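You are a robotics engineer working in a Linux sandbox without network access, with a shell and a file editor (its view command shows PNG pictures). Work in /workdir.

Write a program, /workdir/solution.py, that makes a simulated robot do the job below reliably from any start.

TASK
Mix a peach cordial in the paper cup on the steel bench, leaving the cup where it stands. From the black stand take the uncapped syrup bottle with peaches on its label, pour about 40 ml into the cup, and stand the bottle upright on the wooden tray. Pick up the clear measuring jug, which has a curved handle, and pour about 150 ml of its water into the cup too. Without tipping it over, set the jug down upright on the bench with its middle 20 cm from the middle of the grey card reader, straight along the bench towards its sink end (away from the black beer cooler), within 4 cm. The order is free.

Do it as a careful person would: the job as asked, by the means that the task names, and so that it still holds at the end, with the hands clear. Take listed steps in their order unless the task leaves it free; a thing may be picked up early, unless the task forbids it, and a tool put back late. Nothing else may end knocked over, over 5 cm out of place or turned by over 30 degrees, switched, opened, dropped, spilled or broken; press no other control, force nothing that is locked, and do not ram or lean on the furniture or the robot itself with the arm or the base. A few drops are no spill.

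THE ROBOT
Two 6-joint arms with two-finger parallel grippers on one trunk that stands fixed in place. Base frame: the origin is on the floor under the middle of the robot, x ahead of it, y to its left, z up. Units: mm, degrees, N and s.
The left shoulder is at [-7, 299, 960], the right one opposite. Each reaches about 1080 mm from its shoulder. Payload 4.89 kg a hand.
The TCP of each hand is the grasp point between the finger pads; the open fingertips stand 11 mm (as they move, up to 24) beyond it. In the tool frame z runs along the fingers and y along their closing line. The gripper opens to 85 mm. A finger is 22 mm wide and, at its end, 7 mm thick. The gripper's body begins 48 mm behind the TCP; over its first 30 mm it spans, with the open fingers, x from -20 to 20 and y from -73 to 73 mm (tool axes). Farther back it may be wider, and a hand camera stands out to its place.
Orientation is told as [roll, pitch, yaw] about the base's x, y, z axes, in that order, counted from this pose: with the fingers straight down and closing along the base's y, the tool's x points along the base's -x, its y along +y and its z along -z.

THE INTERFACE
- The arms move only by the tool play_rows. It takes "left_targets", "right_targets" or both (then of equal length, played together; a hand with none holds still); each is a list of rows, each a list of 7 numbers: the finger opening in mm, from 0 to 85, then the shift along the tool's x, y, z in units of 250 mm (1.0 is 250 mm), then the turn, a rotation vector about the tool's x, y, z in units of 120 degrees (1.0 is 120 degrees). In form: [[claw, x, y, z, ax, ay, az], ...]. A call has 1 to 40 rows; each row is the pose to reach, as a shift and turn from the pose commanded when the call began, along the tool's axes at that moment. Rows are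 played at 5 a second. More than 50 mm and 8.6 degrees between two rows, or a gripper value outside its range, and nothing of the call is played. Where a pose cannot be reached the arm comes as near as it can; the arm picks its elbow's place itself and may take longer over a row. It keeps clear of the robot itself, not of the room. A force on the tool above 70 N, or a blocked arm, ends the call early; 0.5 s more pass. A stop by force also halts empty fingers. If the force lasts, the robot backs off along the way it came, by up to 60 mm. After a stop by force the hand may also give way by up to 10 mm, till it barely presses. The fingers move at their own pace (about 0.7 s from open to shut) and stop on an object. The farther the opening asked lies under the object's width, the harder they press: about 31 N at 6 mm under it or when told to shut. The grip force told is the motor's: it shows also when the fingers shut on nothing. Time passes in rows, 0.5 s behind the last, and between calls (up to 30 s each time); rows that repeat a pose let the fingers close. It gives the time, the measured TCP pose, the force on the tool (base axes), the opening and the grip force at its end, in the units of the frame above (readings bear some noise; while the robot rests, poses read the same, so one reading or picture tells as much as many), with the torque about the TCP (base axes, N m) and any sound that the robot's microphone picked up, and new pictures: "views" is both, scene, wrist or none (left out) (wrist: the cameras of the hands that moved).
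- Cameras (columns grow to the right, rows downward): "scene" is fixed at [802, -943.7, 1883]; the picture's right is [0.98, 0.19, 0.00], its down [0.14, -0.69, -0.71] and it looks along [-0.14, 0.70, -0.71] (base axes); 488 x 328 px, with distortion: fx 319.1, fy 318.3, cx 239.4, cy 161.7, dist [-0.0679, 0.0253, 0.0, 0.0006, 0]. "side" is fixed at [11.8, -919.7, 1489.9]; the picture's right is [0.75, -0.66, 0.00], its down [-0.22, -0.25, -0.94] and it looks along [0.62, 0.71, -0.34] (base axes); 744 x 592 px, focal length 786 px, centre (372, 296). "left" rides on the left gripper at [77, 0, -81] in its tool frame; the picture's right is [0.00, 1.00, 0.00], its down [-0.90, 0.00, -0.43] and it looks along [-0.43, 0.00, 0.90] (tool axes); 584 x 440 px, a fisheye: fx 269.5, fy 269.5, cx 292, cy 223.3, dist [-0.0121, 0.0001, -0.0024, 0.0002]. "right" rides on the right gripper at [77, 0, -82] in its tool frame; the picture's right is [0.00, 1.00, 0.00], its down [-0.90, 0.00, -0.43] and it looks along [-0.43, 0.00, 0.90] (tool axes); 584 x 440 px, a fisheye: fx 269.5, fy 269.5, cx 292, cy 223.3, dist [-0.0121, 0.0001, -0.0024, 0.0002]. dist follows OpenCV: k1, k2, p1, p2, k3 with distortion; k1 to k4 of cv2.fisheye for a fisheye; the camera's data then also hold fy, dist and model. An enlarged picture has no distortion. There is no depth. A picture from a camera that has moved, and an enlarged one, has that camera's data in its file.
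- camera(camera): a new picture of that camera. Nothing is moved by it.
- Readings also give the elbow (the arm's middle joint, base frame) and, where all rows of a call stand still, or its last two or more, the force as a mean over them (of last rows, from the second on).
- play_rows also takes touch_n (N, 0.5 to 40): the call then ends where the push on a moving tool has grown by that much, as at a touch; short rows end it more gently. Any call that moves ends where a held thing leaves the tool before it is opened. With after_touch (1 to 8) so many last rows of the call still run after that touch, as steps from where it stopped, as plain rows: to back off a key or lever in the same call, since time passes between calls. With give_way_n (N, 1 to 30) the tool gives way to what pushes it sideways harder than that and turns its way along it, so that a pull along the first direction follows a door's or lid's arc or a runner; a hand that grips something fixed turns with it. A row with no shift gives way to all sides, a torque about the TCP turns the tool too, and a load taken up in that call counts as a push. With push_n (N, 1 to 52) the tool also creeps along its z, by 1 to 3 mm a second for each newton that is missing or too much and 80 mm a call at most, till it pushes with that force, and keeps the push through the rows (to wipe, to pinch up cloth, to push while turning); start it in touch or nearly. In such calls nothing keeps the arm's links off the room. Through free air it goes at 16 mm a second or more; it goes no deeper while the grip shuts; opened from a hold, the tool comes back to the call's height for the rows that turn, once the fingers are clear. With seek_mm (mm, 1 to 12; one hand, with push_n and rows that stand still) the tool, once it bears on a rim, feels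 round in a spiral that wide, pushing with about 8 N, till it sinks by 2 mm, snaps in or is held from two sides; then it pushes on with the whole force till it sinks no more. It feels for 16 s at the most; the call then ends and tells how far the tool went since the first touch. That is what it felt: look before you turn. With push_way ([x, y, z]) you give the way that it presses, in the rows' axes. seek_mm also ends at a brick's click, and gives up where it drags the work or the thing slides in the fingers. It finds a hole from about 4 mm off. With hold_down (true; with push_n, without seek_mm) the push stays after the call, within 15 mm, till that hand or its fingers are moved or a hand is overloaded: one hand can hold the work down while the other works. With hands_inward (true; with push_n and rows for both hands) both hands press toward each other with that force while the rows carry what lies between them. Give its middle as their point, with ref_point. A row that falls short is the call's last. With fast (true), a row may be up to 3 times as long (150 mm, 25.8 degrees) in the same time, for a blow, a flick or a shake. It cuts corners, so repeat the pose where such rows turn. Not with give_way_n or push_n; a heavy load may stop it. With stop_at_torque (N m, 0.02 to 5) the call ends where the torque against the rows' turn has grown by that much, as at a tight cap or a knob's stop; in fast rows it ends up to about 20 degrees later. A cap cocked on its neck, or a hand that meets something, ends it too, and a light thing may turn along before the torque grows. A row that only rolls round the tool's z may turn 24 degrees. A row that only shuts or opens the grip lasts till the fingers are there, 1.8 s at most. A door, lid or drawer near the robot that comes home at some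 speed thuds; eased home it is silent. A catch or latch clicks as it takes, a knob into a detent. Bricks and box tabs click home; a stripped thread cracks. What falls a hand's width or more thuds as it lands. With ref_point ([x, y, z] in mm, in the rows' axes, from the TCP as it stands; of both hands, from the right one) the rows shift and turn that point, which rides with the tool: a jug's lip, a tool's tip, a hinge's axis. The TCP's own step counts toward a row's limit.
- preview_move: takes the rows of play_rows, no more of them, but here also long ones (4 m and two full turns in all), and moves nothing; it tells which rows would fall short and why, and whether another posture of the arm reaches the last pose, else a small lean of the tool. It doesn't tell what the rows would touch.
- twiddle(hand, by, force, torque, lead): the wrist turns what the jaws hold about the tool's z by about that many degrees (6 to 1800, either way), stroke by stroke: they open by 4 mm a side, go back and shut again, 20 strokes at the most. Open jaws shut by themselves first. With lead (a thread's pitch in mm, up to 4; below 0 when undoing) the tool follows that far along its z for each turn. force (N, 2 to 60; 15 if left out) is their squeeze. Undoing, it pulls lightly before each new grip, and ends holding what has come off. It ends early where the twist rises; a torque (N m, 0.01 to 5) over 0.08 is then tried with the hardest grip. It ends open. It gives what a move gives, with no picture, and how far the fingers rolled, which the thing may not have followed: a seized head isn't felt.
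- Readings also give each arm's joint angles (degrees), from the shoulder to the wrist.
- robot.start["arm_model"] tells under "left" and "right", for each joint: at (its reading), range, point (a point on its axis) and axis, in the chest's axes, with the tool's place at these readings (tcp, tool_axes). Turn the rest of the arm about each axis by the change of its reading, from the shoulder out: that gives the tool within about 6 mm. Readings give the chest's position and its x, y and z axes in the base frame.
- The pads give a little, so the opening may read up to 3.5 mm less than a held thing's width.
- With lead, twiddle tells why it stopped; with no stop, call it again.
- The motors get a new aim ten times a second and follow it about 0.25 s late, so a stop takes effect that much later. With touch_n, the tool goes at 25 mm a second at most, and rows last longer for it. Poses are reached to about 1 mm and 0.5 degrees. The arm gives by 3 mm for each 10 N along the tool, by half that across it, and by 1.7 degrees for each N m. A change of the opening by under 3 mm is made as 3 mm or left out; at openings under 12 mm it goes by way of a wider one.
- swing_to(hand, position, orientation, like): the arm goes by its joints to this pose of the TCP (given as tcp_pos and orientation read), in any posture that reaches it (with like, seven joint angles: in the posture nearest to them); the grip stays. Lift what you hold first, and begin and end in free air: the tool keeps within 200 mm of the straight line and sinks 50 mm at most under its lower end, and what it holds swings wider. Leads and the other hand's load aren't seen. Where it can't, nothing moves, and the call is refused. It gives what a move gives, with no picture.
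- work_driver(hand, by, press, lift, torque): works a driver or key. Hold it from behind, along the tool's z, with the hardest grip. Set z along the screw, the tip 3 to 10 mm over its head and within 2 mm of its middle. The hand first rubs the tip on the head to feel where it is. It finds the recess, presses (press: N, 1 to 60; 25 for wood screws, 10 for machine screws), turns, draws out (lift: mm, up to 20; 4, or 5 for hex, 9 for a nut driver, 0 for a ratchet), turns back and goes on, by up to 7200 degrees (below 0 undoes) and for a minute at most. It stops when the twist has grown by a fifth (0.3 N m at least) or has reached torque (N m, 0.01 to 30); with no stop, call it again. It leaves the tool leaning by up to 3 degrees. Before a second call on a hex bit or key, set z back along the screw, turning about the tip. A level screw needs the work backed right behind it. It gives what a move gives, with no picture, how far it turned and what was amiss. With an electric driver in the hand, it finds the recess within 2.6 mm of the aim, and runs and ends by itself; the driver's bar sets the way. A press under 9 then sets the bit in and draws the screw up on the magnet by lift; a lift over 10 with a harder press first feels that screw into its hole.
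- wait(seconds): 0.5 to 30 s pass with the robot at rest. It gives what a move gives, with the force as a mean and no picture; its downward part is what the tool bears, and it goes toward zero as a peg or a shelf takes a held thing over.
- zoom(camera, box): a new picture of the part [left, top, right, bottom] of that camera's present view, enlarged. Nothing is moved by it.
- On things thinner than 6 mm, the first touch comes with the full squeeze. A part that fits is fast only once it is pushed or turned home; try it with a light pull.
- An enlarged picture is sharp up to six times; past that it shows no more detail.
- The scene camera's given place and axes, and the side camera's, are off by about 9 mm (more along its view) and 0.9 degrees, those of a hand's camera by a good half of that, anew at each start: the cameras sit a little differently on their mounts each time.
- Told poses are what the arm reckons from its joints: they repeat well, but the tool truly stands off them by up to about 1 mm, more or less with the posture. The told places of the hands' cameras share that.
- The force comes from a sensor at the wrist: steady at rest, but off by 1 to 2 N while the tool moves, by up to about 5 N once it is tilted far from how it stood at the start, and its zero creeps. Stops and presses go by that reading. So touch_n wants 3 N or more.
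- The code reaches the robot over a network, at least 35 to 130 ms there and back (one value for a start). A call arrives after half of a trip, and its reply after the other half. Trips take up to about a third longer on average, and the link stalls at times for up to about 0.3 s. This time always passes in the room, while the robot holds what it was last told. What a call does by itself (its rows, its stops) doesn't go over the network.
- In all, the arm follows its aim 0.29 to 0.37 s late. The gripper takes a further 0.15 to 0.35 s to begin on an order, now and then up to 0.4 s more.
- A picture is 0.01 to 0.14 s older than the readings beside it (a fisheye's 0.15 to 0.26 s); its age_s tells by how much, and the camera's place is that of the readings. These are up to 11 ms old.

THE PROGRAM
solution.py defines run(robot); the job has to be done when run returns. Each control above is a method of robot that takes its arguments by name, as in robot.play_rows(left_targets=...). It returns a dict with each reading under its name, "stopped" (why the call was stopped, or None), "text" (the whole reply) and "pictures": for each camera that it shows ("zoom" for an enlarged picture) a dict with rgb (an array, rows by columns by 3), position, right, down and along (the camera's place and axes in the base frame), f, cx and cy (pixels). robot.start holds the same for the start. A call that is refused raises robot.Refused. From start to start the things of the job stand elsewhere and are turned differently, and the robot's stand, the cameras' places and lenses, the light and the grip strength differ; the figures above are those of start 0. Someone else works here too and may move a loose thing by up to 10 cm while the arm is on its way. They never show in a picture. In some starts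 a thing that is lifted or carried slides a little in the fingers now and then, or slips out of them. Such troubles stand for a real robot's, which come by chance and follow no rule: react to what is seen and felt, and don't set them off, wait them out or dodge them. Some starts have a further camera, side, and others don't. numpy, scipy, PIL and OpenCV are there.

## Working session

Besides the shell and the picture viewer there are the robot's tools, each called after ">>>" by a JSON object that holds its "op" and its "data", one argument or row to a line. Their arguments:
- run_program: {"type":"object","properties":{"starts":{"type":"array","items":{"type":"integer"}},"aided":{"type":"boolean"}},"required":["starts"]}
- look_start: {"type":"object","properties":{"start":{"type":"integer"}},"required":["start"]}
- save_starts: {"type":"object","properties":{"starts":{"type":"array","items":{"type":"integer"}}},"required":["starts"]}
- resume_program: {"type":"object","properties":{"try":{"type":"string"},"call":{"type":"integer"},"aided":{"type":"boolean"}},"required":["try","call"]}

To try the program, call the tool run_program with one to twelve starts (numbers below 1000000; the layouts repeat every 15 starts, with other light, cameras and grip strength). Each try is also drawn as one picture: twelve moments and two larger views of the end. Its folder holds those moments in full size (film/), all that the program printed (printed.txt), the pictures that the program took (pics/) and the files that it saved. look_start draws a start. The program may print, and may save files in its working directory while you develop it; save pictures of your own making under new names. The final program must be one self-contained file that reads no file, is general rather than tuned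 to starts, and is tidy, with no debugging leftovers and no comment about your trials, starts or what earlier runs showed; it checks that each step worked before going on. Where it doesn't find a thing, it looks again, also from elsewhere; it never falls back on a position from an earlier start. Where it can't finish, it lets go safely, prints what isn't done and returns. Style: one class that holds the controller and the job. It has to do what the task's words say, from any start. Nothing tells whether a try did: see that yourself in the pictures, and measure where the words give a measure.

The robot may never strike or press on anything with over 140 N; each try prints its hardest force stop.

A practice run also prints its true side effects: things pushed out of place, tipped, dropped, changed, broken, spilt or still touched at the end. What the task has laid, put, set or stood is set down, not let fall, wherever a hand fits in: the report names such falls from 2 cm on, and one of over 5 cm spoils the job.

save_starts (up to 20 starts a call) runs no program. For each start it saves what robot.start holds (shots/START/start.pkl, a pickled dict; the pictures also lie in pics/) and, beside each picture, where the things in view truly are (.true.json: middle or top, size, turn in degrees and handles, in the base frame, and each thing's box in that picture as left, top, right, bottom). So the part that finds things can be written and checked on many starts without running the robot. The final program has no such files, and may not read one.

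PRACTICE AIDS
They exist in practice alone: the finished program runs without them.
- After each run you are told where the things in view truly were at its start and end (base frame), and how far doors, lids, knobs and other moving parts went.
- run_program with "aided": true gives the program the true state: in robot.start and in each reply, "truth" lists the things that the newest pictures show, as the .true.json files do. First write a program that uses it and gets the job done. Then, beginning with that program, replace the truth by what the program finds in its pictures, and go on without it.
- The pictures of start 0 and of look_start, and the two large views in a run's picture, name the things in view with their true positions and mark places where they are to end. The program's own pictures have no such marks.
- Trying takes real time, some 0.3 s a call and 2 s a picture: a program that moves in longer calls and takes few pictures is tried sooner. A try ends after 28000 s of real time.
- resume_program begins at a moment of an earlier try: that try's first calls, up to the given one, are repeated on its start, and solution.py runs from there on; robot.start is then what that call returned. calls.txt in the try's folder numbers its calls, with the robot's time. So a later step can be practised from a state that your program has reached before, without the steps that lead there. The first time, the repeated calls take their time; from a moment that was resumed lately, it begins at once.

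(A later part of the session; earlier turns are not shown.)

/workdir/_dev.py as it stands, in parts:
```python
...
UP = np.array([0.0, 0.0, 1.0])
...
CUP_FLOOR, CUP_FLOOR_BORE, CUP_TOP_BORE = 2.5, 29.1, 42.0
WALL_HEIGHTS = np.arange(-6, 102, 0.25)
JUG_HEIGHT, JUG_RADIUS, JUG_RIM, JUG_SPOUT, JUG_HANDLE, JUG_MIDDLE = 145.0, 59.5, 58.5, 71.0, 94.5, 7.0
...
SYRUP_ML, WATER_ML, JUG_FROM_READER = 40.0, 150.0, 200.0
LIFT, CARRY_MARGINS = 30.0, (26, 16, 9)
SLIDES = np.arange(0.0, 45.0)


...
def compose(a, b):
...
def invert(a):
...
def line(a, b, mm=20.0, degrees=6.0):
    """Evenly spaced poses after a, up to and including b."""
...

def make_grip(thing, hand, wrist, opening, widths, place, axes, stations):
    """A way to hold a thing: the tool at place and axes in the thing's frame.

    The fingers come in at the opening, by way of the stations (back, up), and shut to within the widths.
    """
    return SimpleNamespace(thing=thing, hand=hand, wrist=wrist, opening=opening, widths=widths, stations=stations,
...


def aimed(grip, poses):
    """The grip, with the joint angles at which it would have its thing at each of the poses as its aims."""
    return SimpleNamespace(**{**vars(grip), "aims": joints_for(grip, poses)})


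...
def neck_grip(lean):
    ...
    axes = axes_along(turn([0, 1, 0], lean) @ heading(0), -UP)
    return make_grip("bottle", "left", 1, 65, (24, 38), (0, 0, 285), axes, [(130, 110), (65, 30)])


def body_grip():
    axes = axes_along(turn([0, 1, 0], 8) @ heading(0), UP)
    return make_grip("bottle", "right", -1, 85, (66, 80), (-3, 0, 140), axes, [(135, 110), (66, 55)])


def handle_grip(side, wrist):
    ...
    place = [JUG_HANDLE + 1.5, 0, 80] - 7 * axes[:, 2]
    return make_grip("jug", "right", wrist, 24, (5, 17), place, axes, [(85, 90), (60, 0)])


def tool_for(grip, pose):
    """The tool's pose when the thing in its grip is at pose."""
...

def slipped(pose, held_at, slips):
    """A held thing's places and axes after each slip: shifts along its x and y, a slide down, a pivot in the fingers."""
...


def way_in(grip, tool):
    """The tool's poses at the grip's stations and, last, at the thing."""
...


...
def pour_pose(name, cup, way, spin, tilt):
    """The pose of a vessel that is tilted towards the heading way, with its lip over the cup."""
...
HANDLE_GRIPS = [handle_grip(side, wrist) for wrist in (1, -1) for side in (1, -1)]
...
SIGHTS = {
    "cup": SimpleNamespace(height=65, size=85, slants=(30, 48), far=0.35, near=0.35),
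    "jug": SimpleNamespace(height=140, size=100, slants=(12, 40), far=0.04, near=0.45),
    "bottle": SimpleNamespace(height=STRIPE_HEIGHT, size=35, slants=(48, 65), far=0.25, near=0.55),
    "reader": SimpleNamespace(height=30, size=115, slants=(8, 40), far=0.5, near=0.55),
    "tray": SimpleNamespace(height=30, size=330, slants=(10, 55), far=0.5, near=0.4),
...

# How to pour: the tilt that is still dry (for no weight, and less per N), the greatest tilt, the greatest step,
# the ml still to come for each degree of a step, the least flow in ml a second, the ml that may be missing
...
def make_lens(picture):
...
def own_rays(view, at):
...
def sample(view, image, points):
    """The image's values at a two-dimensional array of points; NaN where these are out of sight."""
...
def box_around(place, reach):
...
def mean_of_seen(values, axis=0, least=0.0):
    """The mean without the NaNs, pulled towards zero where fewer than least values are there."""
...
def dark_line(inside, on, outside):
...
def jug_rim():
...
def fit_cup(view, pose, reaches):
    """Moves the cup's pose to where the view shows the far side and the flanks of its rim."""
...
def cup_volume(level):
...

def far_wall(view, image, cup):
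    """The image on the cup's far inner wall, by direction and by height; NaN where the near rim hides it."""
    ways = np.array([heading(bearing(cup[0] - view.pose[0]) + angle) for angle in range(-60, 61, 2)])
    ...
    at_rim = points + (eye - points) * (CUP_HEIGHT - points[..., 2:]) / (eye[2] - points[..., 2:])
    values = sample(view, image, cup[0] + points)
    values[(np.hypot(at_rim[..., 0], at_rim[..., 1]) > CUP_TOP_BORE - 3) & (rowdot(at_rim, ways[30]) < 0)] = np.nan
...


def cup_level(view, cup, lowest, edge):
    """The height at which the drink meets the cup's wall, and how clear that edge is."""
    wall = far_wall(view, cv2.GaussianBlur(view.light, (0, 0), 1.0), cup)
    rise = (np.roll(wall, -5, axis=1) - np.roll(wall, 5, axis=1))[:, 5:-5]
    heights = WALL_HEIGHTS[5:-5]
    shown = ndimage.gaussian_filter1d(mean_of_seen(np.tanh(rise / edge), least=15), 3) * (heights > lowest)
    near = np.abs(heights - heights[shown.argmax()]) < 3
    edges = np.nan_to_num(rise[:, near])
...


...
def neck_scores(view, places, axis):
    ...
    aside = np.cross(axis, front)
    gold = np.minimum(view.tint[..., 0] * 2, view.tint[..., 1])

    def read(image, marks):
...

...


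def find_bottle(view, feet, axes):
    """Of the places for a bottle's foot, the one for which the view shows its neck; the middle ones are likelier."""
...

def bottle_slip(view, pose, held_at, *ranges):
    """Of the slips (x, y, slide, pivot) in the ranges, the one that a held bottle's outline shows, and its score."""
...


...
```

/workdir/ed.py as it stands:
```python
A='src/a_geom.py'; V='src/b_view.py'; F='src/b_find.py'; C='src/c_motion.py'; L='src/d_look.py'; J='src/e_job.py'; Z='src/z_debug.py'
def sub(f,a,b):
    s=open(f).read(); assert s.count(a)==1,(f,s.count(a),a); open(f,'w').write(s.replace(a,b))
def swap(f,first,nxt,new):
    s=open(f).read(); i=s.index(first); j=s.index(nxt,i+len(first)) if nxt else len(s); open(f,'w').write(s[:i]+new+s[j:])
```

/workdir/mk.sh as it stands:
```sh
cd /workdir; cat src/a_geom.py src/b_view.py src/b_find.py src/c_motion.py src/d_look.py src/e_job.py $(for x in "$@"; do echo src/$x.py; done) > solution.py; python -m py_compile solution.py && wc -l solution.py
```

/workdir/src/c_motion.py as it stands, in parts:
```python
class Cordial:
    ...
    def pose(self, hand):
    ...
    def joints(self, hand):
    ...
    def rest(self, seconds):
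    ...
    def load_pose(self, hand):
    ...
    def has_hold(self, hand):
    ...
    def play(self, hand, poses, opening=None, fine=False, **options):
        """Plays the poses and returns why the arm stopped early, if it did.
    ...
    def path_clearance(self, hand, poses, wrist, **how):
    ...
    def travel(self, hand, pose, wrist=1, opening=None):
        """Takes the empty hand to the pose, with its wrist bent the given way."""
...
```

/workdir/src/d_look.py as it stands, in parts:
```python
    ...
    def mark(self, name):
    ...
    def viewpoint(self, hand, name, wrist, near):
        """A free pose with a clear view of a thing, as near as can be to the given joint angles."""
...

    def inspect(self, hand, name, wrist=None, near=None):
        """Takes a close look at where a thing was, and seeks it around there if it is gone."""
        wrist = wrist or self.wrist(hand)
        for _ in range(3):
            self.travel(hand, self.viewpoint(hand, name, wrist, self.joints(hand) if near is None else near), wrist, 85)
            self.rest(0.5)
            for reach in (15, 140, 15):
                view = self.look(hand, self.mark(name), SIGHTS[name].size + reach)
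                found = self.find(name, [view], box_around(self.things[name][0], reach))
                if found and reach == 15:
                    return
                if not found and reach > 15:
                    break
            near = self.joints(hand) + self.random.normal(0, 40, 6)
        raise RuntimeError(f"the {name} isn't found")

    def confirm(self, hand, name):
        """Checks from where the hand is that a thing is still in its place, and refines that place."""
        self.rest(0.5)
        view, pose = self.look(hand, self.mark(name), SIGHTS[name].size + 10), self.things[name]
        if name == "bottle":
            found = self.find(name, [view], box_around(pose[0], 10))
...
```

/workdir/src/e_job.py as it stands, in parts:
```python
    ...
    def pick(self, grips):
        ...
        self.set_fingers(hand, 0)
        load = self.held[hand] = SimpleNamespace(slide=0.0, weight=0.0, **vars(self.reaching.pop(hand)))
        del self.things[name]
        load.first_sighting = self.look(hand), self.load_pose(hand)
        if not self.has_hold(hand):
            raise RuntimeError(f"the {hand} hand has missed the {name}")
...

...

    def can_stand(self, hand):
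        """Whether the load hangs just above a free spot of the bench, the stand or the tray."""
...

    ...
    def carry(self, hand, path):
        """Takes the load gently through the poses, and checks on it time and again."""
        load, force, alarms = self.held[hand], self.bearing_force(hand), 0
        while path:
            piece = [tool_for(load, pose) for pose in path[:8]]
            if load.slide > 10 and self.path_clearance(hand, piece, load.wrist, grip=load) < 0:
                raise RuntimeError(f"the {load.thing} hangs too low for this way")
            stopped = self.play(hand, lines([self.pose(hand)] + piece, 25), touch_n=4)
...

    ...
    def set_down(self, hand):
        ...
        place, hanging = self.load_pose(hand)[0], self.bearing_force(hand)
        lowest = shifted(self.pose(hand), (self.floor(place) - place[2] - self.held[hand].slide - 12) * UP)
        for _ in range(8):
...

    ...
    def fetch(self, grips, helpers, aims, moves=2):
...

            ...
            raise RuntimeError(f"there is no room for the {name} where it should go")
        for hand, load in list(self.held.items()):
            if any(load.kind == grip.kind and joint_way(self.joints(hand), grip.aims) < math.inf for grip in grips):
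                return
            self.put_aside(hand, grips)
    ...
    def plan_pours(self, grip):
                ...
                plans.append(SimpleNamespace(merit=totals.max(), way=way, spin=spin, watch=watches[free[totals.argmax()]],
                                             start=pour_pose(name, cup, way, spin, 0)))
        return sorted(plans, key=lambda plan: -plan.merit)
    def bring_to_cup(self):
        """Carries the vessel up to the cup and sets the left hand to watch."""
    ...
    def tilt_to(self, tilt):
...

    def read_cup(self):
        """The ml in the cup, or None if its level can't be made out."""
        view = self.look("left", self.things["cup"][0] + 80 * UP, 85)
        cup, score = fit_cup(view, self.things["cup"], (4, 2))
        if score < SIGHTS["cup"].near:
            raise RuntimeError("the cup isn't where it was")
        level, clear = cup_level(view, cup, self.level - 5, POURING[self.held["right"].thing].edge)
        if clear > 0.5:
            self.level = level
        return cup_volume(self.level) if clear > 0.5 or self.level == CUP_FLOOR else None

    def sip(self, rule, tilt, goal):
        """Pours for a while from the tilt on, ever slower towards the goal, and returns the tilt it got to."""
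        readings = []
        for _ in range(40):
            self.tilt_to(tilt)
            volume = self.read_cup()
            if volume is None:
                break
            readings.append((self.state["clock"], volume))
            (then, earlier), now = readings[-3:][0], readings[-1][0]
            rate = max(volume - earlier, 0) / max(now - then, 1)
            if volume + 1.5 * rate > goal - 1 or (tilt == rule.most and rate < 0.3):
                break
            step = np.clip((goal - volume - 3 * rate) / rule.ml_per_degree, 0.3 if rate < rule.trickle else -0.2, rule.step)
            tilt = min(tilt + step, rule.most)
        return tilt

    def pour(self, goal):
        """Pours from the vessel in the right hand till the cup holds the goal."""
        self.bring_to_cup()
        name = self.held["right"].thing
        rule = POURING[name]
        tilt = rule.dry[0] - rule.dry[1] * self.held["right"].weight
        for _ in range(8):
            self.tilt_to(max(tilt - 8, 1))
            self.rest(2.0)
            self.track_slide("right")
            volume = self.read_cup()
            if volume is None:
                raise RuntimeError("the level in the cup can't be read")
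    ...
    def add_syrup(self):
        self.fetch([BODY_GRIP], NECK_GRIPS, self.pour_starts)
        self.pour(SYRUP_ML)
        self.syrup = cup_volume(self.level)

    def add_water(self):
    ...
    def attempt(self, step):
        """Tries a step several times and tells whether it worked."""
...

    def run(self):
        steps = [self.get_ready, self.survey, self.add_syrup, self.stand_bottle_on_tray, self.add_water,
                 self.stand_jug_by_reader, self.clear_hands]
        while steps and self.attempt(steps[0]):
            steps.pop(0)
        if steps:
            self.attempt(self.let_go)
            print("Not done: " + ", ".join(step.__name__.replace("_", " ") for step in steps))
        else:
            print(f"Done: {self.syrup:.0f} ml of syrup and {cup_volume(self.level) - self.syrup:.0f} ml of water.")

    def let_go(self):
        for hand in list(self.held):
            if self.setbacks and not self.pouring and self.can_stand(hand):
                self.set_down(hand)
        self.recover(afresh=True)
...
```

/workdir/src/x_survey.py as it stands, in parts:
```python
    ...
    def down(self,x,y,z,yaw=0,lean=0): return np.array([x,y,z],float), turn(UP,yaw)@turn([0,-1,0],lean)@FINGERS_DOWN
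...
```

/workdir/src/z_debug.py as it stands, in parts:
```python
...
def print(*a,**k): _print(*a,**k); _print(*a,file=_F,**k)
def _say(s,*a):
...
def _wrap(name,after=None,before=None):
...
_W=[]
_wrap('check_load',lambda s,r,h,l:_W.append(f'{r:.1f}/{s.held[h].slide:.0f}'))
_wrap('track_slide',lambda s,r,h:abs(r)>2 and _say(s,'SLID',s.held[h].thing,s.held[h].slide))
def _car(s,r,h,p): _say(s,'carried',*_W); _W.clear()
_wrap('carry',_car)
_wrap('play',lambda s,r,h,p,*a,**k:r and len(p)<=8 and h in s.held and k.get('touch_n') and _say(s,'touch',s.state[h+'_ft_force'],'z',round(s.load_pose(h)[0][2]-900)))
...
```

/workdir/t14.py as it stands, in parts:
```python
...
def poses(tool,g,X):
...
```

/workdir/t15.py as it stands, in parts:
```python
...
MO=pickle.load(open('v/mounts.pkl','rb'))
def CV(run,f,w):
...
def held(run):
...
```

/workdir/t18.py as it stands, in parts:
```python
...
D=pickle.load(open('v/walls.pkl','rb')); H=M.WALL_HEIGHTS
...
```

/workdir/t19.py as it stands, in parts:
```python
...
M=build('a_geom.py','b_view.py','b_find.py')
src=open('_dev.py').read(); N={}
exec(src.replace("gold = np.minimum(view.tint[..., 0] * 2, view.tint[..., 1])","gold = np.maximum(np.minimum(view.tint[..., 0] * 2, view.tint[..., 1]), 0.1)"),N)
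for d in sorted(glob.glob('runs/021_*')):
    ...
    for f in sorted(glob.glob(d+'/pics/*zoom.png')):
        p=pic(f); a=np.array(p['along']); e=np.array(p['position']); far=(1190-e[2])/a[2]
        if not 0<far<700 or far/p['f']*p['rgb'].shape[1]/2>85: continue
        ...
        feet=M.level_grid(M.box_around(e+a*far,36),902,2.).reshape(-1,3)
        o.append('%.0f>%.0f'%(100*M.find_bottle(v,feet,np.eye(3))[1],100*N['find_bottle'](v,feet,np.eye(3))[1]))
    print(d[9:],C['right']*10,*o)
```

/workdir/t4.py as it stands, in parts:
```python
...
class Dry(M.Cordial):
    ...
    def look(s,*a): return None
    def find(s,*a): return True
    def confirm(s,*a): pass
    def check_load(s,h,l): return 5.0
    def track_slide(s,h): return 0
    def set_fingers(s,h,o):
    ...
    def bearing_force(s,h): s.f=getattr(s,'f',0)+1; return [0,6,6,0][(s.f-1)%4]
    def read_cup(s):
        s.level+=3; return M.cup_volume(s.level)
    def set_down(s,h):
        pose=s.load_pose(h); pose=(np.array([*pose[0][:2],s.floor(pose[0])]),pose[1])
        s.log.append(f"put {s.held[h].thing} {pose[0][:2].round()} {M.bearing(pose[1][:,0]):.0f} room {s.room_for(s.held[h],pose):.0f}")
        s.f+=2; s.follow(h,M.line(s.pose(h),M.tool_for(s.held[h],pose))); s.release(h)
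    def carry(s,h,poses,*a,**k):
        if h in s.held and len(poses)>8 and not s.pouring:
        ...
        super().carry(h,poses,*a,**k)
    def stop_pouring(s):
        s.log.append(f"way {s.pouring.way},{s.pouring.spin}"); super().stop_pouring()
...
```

```bash
cd /workdir && python - <<'EOF'
s=open('t19.py').read()
s=s.replace("a=np.array(p['along']); e=np.array(p['position']);","L=M.make_lens(p); a=L.pose[1]@M.own_rays(L,L.size/2.); e=L.pose[0];")
s=s.replace("view.tint[..., 1]), 0.1)\")","view.tint[..., 1]), 0.05)\").replace('/ 2) / 0.3).mean','/ 2) / 0.22).mean')")
s=s.replace("        o.append('%.0f>%.0f'%(100*M.find_bottle(v,feet,np.eye(3))[1],100*N['find_bottle'](v,feet,np.eye(3))[1]))",
"        r=(100*M.find_bottle(v,feet,np.eye(3))[1],100*N['find_bottle'](v,feet,np.eye(3))[1])\n        if max(r)>52 or r[1]>38: o.append('%.0f>%.0f'%r)")
s=s.replace("/2>85","/2>60")
open('t19.py','w').write(s)
EOF
OMP_NUM_THREADS=1 timeout 570 python t19.py | cut -c1-200
```

```text
start15 [0.9 0.7] 80>78 80>79 57>61 77>76
start16 [1.  0.7] 85>82 85>83 61>59 85>82 80>28 69>26 69>28 68>28 66>27 60>26 67>28 59>25
start17 [1.2 1.4] 84>83 80>79 85>83
start18 [0.6 0.6] 83>81 81>80 83>84
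start20 [0.3 0.4] 81>79 83>83 80>81 83>73
start21 [1.  0.8] 80>78 83>82 84>84 79>74
start26 [0.7 1. ] 74>71 78>75 58>60 82>78
start27 [0.4 0.9] 85>84 84>84 82>72
start29 [0.9 0.9] 80>79 79>77 79>76 81>80
start34 [0.9 1.2] 81>79 79>78 85>82 51>48 47>45 45>43 45>43 45>43 46>44 45>43 46>43 46>45 46>44 45>43 45>42 46>44 46>43 46>43 46>44 46>44 46>44 47>45 47>45 46>44 46>44 47>44 47>45 47>45 47>45 47>44 47
start38 [1.1 1.5] 80>78 79>77 62>57 80>81
start4 [1.2 1.5] 83>81 81>79 73>73 85>83 60>52 32>44 32>44
```

```bash
cd /workdir && python - <<'EOF'
from ed import *
# --- slips
sub(A,'SLIDES = np.arange(0.0, 45.0)\n','')
swap(A,'def slipped(','def way_in(','''def slips(x=0.0, y=0.0, z=0.0, pivot=0.0, yaw=0.0):
    """All the slips in a grip (a shift and a turn, in the thing's axes) that the given values make up."""
    return np.stack(np.meshgrid(x, y, z, 0.0, pivot, yaw), -1).reshape(-1, 6)


def slipped(pose, hinge, changes):
    """The places and the axes of a held thing after each of the slips."""
    turns = Rotation.from_rotvec(changes[:, 3:], degrees=True).as_matrix()
    places = hinge + (turns @ (changes[:, :3] - hinge)[:, :, None])[:, :, 0]
    return pose[0] + places @ pose[1].T, pose[1] @ turns


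''')
swap(A,'def make_grip(','def aimed(','''def make_grip(thing, hand, wrist, opening, widths, place, axes, stations, hinge):
    """A way to hold a thing: the tool at place and axes in the thing's frame, where it may turn about the hinge.

    The fingers come in at the opening, by way of the stations (back, up), and shut to within the widths.
    """
    return SimpleNamespace(thing=thing, hand=hand, wrist=wrist, opening=opening, widths=widths, stations=stations,
                           hinge=np.array(hinge, float), in_tool=invert((np.array(place, float), axes)),
                           kind=(thing, wrist, *axes[:, 2]), aims=None)


''')
sub(A,'[(130, 110), (65, 30)])','[(130, 110), (65, 30)], (0, 0, 305))')
sub(A,'[(135, 110), (66, 55)])','[(135, 110), (66, 55)], (0, 0, 120))')
sub(A,'[(85, 90), (60, 0)])','[(85, 90), (60, 0)], (JUG_HANDLE, 0, 80))')
swap(A,'# How to pour:',None,'''# How to follow a thing in a grip: the slips that may stand for errors at first sight, those that may come later,
# the least score that counts, and for each part of a slip the least change that is allowed for.
SAGS = {"pivot": np.arange(-6, 2), "yaw": np.arange(-6, 6.1, 1.5)}
SLIPS = {
    "bottle": SimpleNamespace(first=slips(np.arange(-11, 9, 0.7), np.arange(-3, 3.1, 0.75), np.arange(-4, 9)),
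                              later=slips(y=(-1, 0, 1), z=np.arange(0, -60, -1.5), pivot=np.arange(-18, 19)),
                              least=0.3, changes=(99, 99, 2.5, 99, 3.5, 99)),
    "jug": SimpleNamespace(first=slips(z=np.arange(-12, 13), **SAGS), later=slips(z=np.arange(0, -45, -1), **SAGS),
                           least=0.22, changes=(99, 99, 2.5, 99, 99, 99)),
}

# How to pour: the tilt that is still dry (for no weight, and less per N), the greatest tilt, the greatest step,
# the ml still to come for each degree of a step, the least flow in ml a second, the ml that may be missing
# in the end, and the contrast of the drink's edge.
POURING = {
    "bottle": SimpleNamespace(dry=(100, 1.6), most=112, step=0.7, ml_per_degree=55, trickle=2, slack=4, edge=0.2),
    "jug": SimpleNamespace(dry=(77, 4.7), most=85, step=1.0, ml_per_degree=60, trickle=7, slack=8, edge=0.15),
}
''')
swap(F,'def bottle_slip(',None,'''def rim_scores(view, places, axes):
    """How well the view shows the rim of a jug at each of the poses."""
    points, ways = jug_rim()
    light = cv2.GaussianBlur(view.light, (0, 0), 1.2)
    strips = (places[:, None] + (points + out * ways)[::2] @ axes.transpose(0, 2, 1) for out in (-2.5, 0, 2.5))
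    votes = np.tanh(dark_line(*(sample(view, light, strip) for strip in strips)) / 0.15)
    return mean_of_seen(np.maximum(votes, -0.2), 1, 12)
''')
sub(F,'gold = np.minimum(view.tint[..., 0] * 2, view.tint[..., 1])','gold = np.maximum(np.minimum(view.tint[..., 0] * 2, view.tint[..., 1]), 0.05)')
sub(F,'/ 2) / 0.3).mean','/ 2) / 0.22).mean')
sub(F,'''def far_wall(view, image, cup):
    """The image on the cup's far inner wall,''','''def far_wall(view, cup):
    """The light on the cup's far inner wall,''')
sub(F,'values = sample(view, image, cup[0] + points)','values = sample(view, cv2.GaussianBlur(view.light, (0, 0), 1.0), cup[0] + points)')
swap(F,'def cup_level(','    rise = (np.roll','''def floor_light(wall):
    """How light the cup's floor is against the upper part of its wall."""
    return mean_of_seen(wall[:, WALL_HEIGHTS < 2], None) - mean_of_seen(wall[:, WALL_HEIGHTS > 45], None)


def cup_level(wall, before, edge):
    """The height, not far from the one before, at which the drink meets the wall, and how clear that edge is."""
''')
sub(F,'''least=15), 3) * (heights > lowest)''','''least=15), 3)
    shown *= (heights > before - 5) & (heights < before + 25)''')

# --- job
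sub(J,'''        load = self.held[hand] = SimpleNamespace(slide=0.0, weight=0.0, **vars(self.reaching.pop(hand)))
        del self.things[name]
        load.first_sighting = self.look(hand), self.load_pose(hand)
''','''        del self.reaching[hand], self.things[name]
        load = self.held[hand] = SimpleNamespace(**vars(grip), as_gripped=grip.in_tool, slip=np.zeros(6), weight=0.0)
        first = SLIPS[name].first
        load.seen_off = first[self.slip_scores(hand, first).argmax()] * [1, 1, 1, 0, 0, 0]
''')
swap(J,'    def track_slide(','    def can_stand(','''    def slip_scores(self, hand, changes):
        """How well the hand's own camera bears out each of the slips of its load."""
        load = self.held[hand]
        scores = {"bottle": outline_scores, "jug": rim_scores}[load.thing]
        return scores(self.look(hand), *slipped(compose(self.pose(hand), load.as_gripped), load.hinge, changes))

    def track(self, hand):
        """Tells whether the load has slipped in the fingers since the last look, and allows for that."""
        load, rule = self.held[hand], SLIPS[self.held[hand].thing]
        scores = self.slip_scores(hand, load.seen_off + rule.later)
        best = np.argmax(scores - 0.004 * np.abs(rule.later[:, 2] - load.slip[2]))
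        changed = (np.abs(rule.later[best] - load.slip) > rule.changes) & (scores[best] > rule.least)
        if self.pouring and changed[3:].any():
            raise RuntimeError(f"the {load.thing} has turned in the fingers")
        load.slip = np.where(changed, rule.later[best], load.slip)
        places, axes = slipped(load.as_gripped, load.hinge, load.slip[None])
        load.in_tool = places[0], axes[0]
        return changed.any()

''')
swap(J,'    def check_load(','    def carry(','''    def check_load(self, hand, least_force=-math.inf):
        """Returns the downward force of the upright load. A small slip is made up for, a big one ends in a set-down."""
        load, force, (place, axes) = self.held[hand], self.bearing_force(hand), self.load_pose(hand)
        if not self.has_hold(hand):
            raise RuntimeError(f"the {hand} hand has lost the {load.thing}")
        changed = self.track(hand)
        give_up = (load.slip[2] < -18 or force < least_force) and self.can_stand(hand)
        if changed:
            upright = self.load_pose(hand)[0] if give_up else place, axes
            self.play(hand, line(self.pose(hand), tool_for(load, upright), 8), touch_n=10)
        if give_up:
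            self.set_down(hand)
            raise RuntimeError(f"the {load.thing} has slipped in the {hand} hand")
        return force

''')
sub(J,'''            if load.slide > 10 and self.path_clearance(hand, piece, load.wrist, grip=load) < 0:
                raise RuntimeError(f"the {load.thing} hangs too low for this way")''','''            if load.slip is not planned and self.path_clearance(hand, piece, load.wrist, grip=load) < 0:
                raise RuntimeError(f"the {load.thing} has slipped too far for this way")''')
sub(J,'load.slip is not planned','np.abs(load.slip - planned).max() > 6')
sub(J,'''        load, force, alarms = self.held[hand], self.bearing_force(hand), 0
''','''        load, force, alarms = self.held[hand], self.bearing_force(hand), 0
        planned = load.slip
''')
sub(J,'- self.held[hand].slide - 12)','+ self.held[hand].slip[2] - 12)')
sub(J,'''        for hand, load in list(self.held.items()):
            if any(''','''        for hand, load in list(self.held.items()):
            self.check_load(hand)
            if any(''')
sub(J,'''                                             start=pour_pose(name, cup, way, spin, 0)))''','''                                             start=pour_pose(name, cup, way, spin, 0), dry_light=None))''')
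swap(J,'    def read_cup(','    def stop_pouring(','''    def read_cup(self):
        """The ml in the cup, or None if there is something in it whose level can't be made out."""
        name, view = self.held["right"].thing, self.look("left", self.things["cup"][0] + 80 * UP, 85)
        cup, score = fit_cup(view, self.things["cup"], (4, 2))
        if score < SIGHTS["cup"].near:
            raise RuntimeError("the cup isn't where it was")
        wall = far_wall(view, cup)
        level, clear = cup_level(wall, self.level, POURING[name].edge)
        if self.level == CUP_FLOOR and clear < 0.7:
            if self.pouring.dry_light is None:
                self.pouring.dry_light = floor_light(wall)
            if floor_light(wall) > self.pouring.dry_light - 0.18:
                return 0.0
        if clear < 0.5:
            return None
        self.level = max(level, CUP_FLOOR + 1)
        if name == "bottle":
            self.syrup = cup_volume(self.level)
        return cup_volume(self.level)

    def sip(self, rule, tilt, goal):
        """Pours for a while from the tilt on, ever slower towards the goal, and returns the tilt to go on from."""
        readings = []
        for _ in range(40):
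            self.tilt_to(tilt)
            if not readings:
                self.track("right")
            volume = self.read_cup()
            if volume is None:
                return tilt
            readings.append((self.state["clock"], volume))
            (then, earlier), now = readings[-3:][0], readings[-1][0]
            rate = max(volume - earlier, 0) / max(now - then, 1)
            if volume + 2 * rate > goal or (tilt == rule.most and rate < 0.3):
                break
            step = (goal - volume - 3 * rate) / rule.ml_per_degree
            tilt = min(tilt + np.clip(step, 0.3 if rate < rule.trickle else -0.2, rule.step), rule.most)
        return tilt - 1.2

    def pour(self, goal):
        """Pours from the vessel in the right hand till the cup holds the goal; unread, only a few short sips."""
        self.bring_to_cup()
        load, rule = self.held["right"], POURING[self.held["right"].thing]
        tilt, unread_sips = rule.dry[0] - rule.dry[1] * load.weight, 0
        for _ in range(10):
            self.tilt_to(max(tilt - 8, 1))
            self.rest(2.0)
            volume = self.read_cup()
            unread_sips = unread_sips - 1 if volume is None else 3
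            if unread_sips < 0:
                raise RuntimeError("the level in the cup can't be read")
            if volume is not None and volume > goal - rule.slack:
                return self.stop_pouring()
            tilt = self.sip(rule, tilt, goal)
        raise RuntimeError(f"the {load.thing} gives no more")

''')
sub(J,'''        self.pour(SYRUP_ML)
        self.syrup = cup_volume(self.level)
''','''        self.pour(SYRUP_ML)
''')
swap(J,'    def run(self):','    def let_go(','''    def run(self):
        steps = [self.add_syrup, self.stand_bottle_on_tray, self.add_water, self.stand_jug_by_reader, self.clear_hands]
        undone = list(steps)
        if self.attempt(self.get_ready) and self.attempt(self.survey):
            for step in steps:
                if self.attempt(step):
                    undone.remove(step)
                elif not self.attempt(self.let_go):
                    break
        if undone:
            print("Not done: " + ", ".join(step.__name__.replace("_", " ") for step in undone))
        else:
            print(f"Done: {self.syrup:.0f} ml of syrup and {cup_volume(self.level) - self.syrup:.0f} ml of water.")

''')
swap(L,'    def inspect(','    def confirm(','''    def inspect(self, hand, name, wrist=None, near=None):
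        """Takes a close look at where a thing was. If it has gone, it must be found and then seen from elsewhere."""
        wrist, last_seen = wrist or self.wrist(hand), self.things[name]

        def seek(reach):
            view = self.look(hand, self.mark(name), SIGHTS[name].size + reach)
            return self.find(name, [view], box_around(self.things[name][0], reach))

        for _ in range(5):
            self.travel(hand, self.viewpoint(hand, name, wrist, self.joints(hand) if near is None else near), wrist, 85)
            self.rest(0.5)
            if seek(15):
                return
            self.things[name] = last_seen
            if seek(45) or seek(140):
                seek(15)
            near = self.joints(hand) + self.random.normal(0, 40, 6)
        self.things[name] = last_seen
        raise RuntimeError(f"the {name} isn't found")

''')
# --- debug
sub(Z,"{s.held[h].slide:.0f}'))","{-s.held[h].slip[2]:.0f}'))")
sub(Z,"_wrap('check_load',lambda s,r,h,l:","_wrap('check_load',lambda s,r,h,l=0:")
sub(Z,"_wrap('track_slide',lambda s,r,h:abs(r)>2 and _say(s,'SLID',s.held[h].thing,s.held[h].slide))","_wrap('track',lambda s,r,h:r and _say(s,'SLID',s.held[h].thing,s.held[h].slip[[2,4]]))")
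sub(Z,"_wrap('carry',_car)","_wrap('carry',_car,lambda *a:_W.clear())")
s=open('t4.py').read().replace("def check_load(s,h,l): return 5.0\n    def track_slide(s,h): return 0","def check_load(s,h,l=0): return 5.0\n    def track(s,h): return 0\n    def slip_scores(s,h,c): return np.zeros(len(c))").replace("s.level+=3; return M.cup_volume(s.level)","s.level+=3\n        if s.held['right'].thing=='bottle': s.syrup=M.cup_volume(s.level)\n        return M.cup_volume(s.level)")
open('t4.py','w').write(s)
EOF
sh mk.sh z_debug; OMP_NUM_THREADS=1 timeout 200 python t4.py 0 1 | cut -c1-300
cat > t18b.py <<'EOF'
from t18 import *
for run,PP in D.items():
    P=PP[0]; k=next(i for i,p in enumerate(P) if p[1] not in '0'); r=M.floor_light(P[0][3]); d=[100*(M.floor_light(p[3])-r) for p in P]
    print(run,'dry min %.0f'%min(d[:k-3]),np.round(d[k-3:k+2]))
EOF
python t18b.py
```

```text
1863 solution.py
== 1
Done: 50 ml of syrup and 159 ml of water.
    703 rows 14 s carry26z30 | put bottle [860.  25.] 0 room 120 | way 150,-90 | carry39z90 | put bottle [ 926. -500.] 20 room 46 | carry35z30 | way 120,180 | carry25z30 | put jug [ 578. -258.] -50 room 51
021_start15 dry min -0 [  0.   3.  -7. -69. -80.]
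021_start16 dry min -0 [  2. -26. -52. -53. -56.]
021_start17 dry min -0 [  1.   7. -33. -76. -80.]
021_start18 dry min -2 [ -2.  -1.   7. -68. -82.]
021_start20 dry min -1 [ -1.   3.   7. -51. -71.]
021_start21 dry min -2 [ -1.   4. -22. -87. -95.]
021_start26 dry min -24 [-25. -27. -24. -27. -37.]
021_start27 dry min -1 [ -0.   2.  -9. -60. -69.]
021_start29 dry min -0 [  3.   3.   6. -37. -66.]
021_start34 dry min -0 [ -0.   1. -29. -55. -63.]
021_start38 dry min 0 [  3.   5. -42. -74. -82.]
021_start4 dry min 0 [  1.   3. -21. -20. -31.]
```

```bash
cd /workdir && sed -i 's/self.pouring.dry_light - 0.18/self.pouring.dry_light - 0.14/' src/e_job.py && cat > t20.py <<'EOF'
from t15 import *
def sc(name,v,tool,g,ch): return {'bottle':M.outline_scores,'jug':M.rim_scores}[name](v,*M.slipped(M.compose(tool,g.in_tool),g.hinge,ch))
for run in A or sorted(MO):
    for q in held(run):
        name=q['name']; R=M.SLIPS[name]; w=10 if name=='jug' else 31 if 'left' in q['hand'] else 75
        t,f,tool=q['items'][0]; v=CV(run,f,w); g=q['g'] or max(M.HANDLE_GRIPS[:2],key=lambda g:sc(name,v,tool,g,R.first).max())
        S=sc(name,v,tool,g,R.first); off=R.first[S.argmax()]*[1,1,1,0,0,0]; slip=np.zeros(6); o=[]; lo=S.max(); t0=time.time()
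        for t,f,tool in q['items'][1:]:
            S=sc(name,CV(run,f,w),tool,g,off+R.later); b=np.argmax(S-0.004*np.abs(R.later[:,2]-slip[2])); lo=min(lo,S[b])
            ch=(np.abs(R.later[b]-slip)>R.changes)&(S[b]>R.least); slip=np.where(ch,R.later[b],slip)
            if ch.any(): o.append('%s:%.0f,%.0f'%(t.split('.')[0],slip[2],slip[4]))
        if o or lo<.35: print(run[2]+run[9:],w,'off %.0f min %.0f'%(off[2],lo*100),*o,flush=True)
EOF
OMP_NUM_THREADS=1 timeout 570 python t20.py
```

```text
013 31 off 4 min 40 111:-4,0
013 75 off 2 min 56 273:-6,0 317:-9,0
013 10 off 0 min 61 379:-4,0
013 10 off -3 min 27
013 10 off 0 min 36 525:-4,0 540:-1,0 606:-7,0
02 75 off 3 min 49 180:-3,0
02 10 off 0 min 27 445:-3,0 453:-10,0
06 75 off 1 min 52 164:-4,0 233:-8,0
06 10 off -2 min 17
07 31 off 3 min 61 106:-3,0
07 75 off 2 min 59 163:-21,0
07 10 off 1 min 28 405:-3,0 488:-8,0
09 75 off 4 min 48 193:-3,0
09 10 off 1 min 15 414:-3,0
115 10 off -4 min 31
116 31 off 3 min 38 106:-4,0
116 75 off 1 min 53 188:-4,-11 232:-8,-11
117 10 off -2 min 29
118 75 off 3 min 55 184:-3,0
118 10 off 1 min 25
120 10 off 1 min 17
121 10 off 1 min 33
126 10 off -2 min 22
127 31 off 4 min 58 92:-4,0
127 75 off 1 min 58 244:-6,0 260:-12,0 273:-18,0
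129 10 off 0 min 25
134 75 off 1 min 53 268:-3,0
134 10 off -1 min 23 536:-9,0
138 31 off 6 min 44 106:-3,0
138 75 off 2 min 59 256:-6,0
138 10 off 1 min 56 326:-19,0
138 10 off 0 min 31 474:-3,0
14 75 off 1 min 46 199:-3,0 223:0,0
14 10 off 0 min 27
```

```bash
cd /workdir && sh mk.sh z_debug
```

```text
1863 solution.py
```

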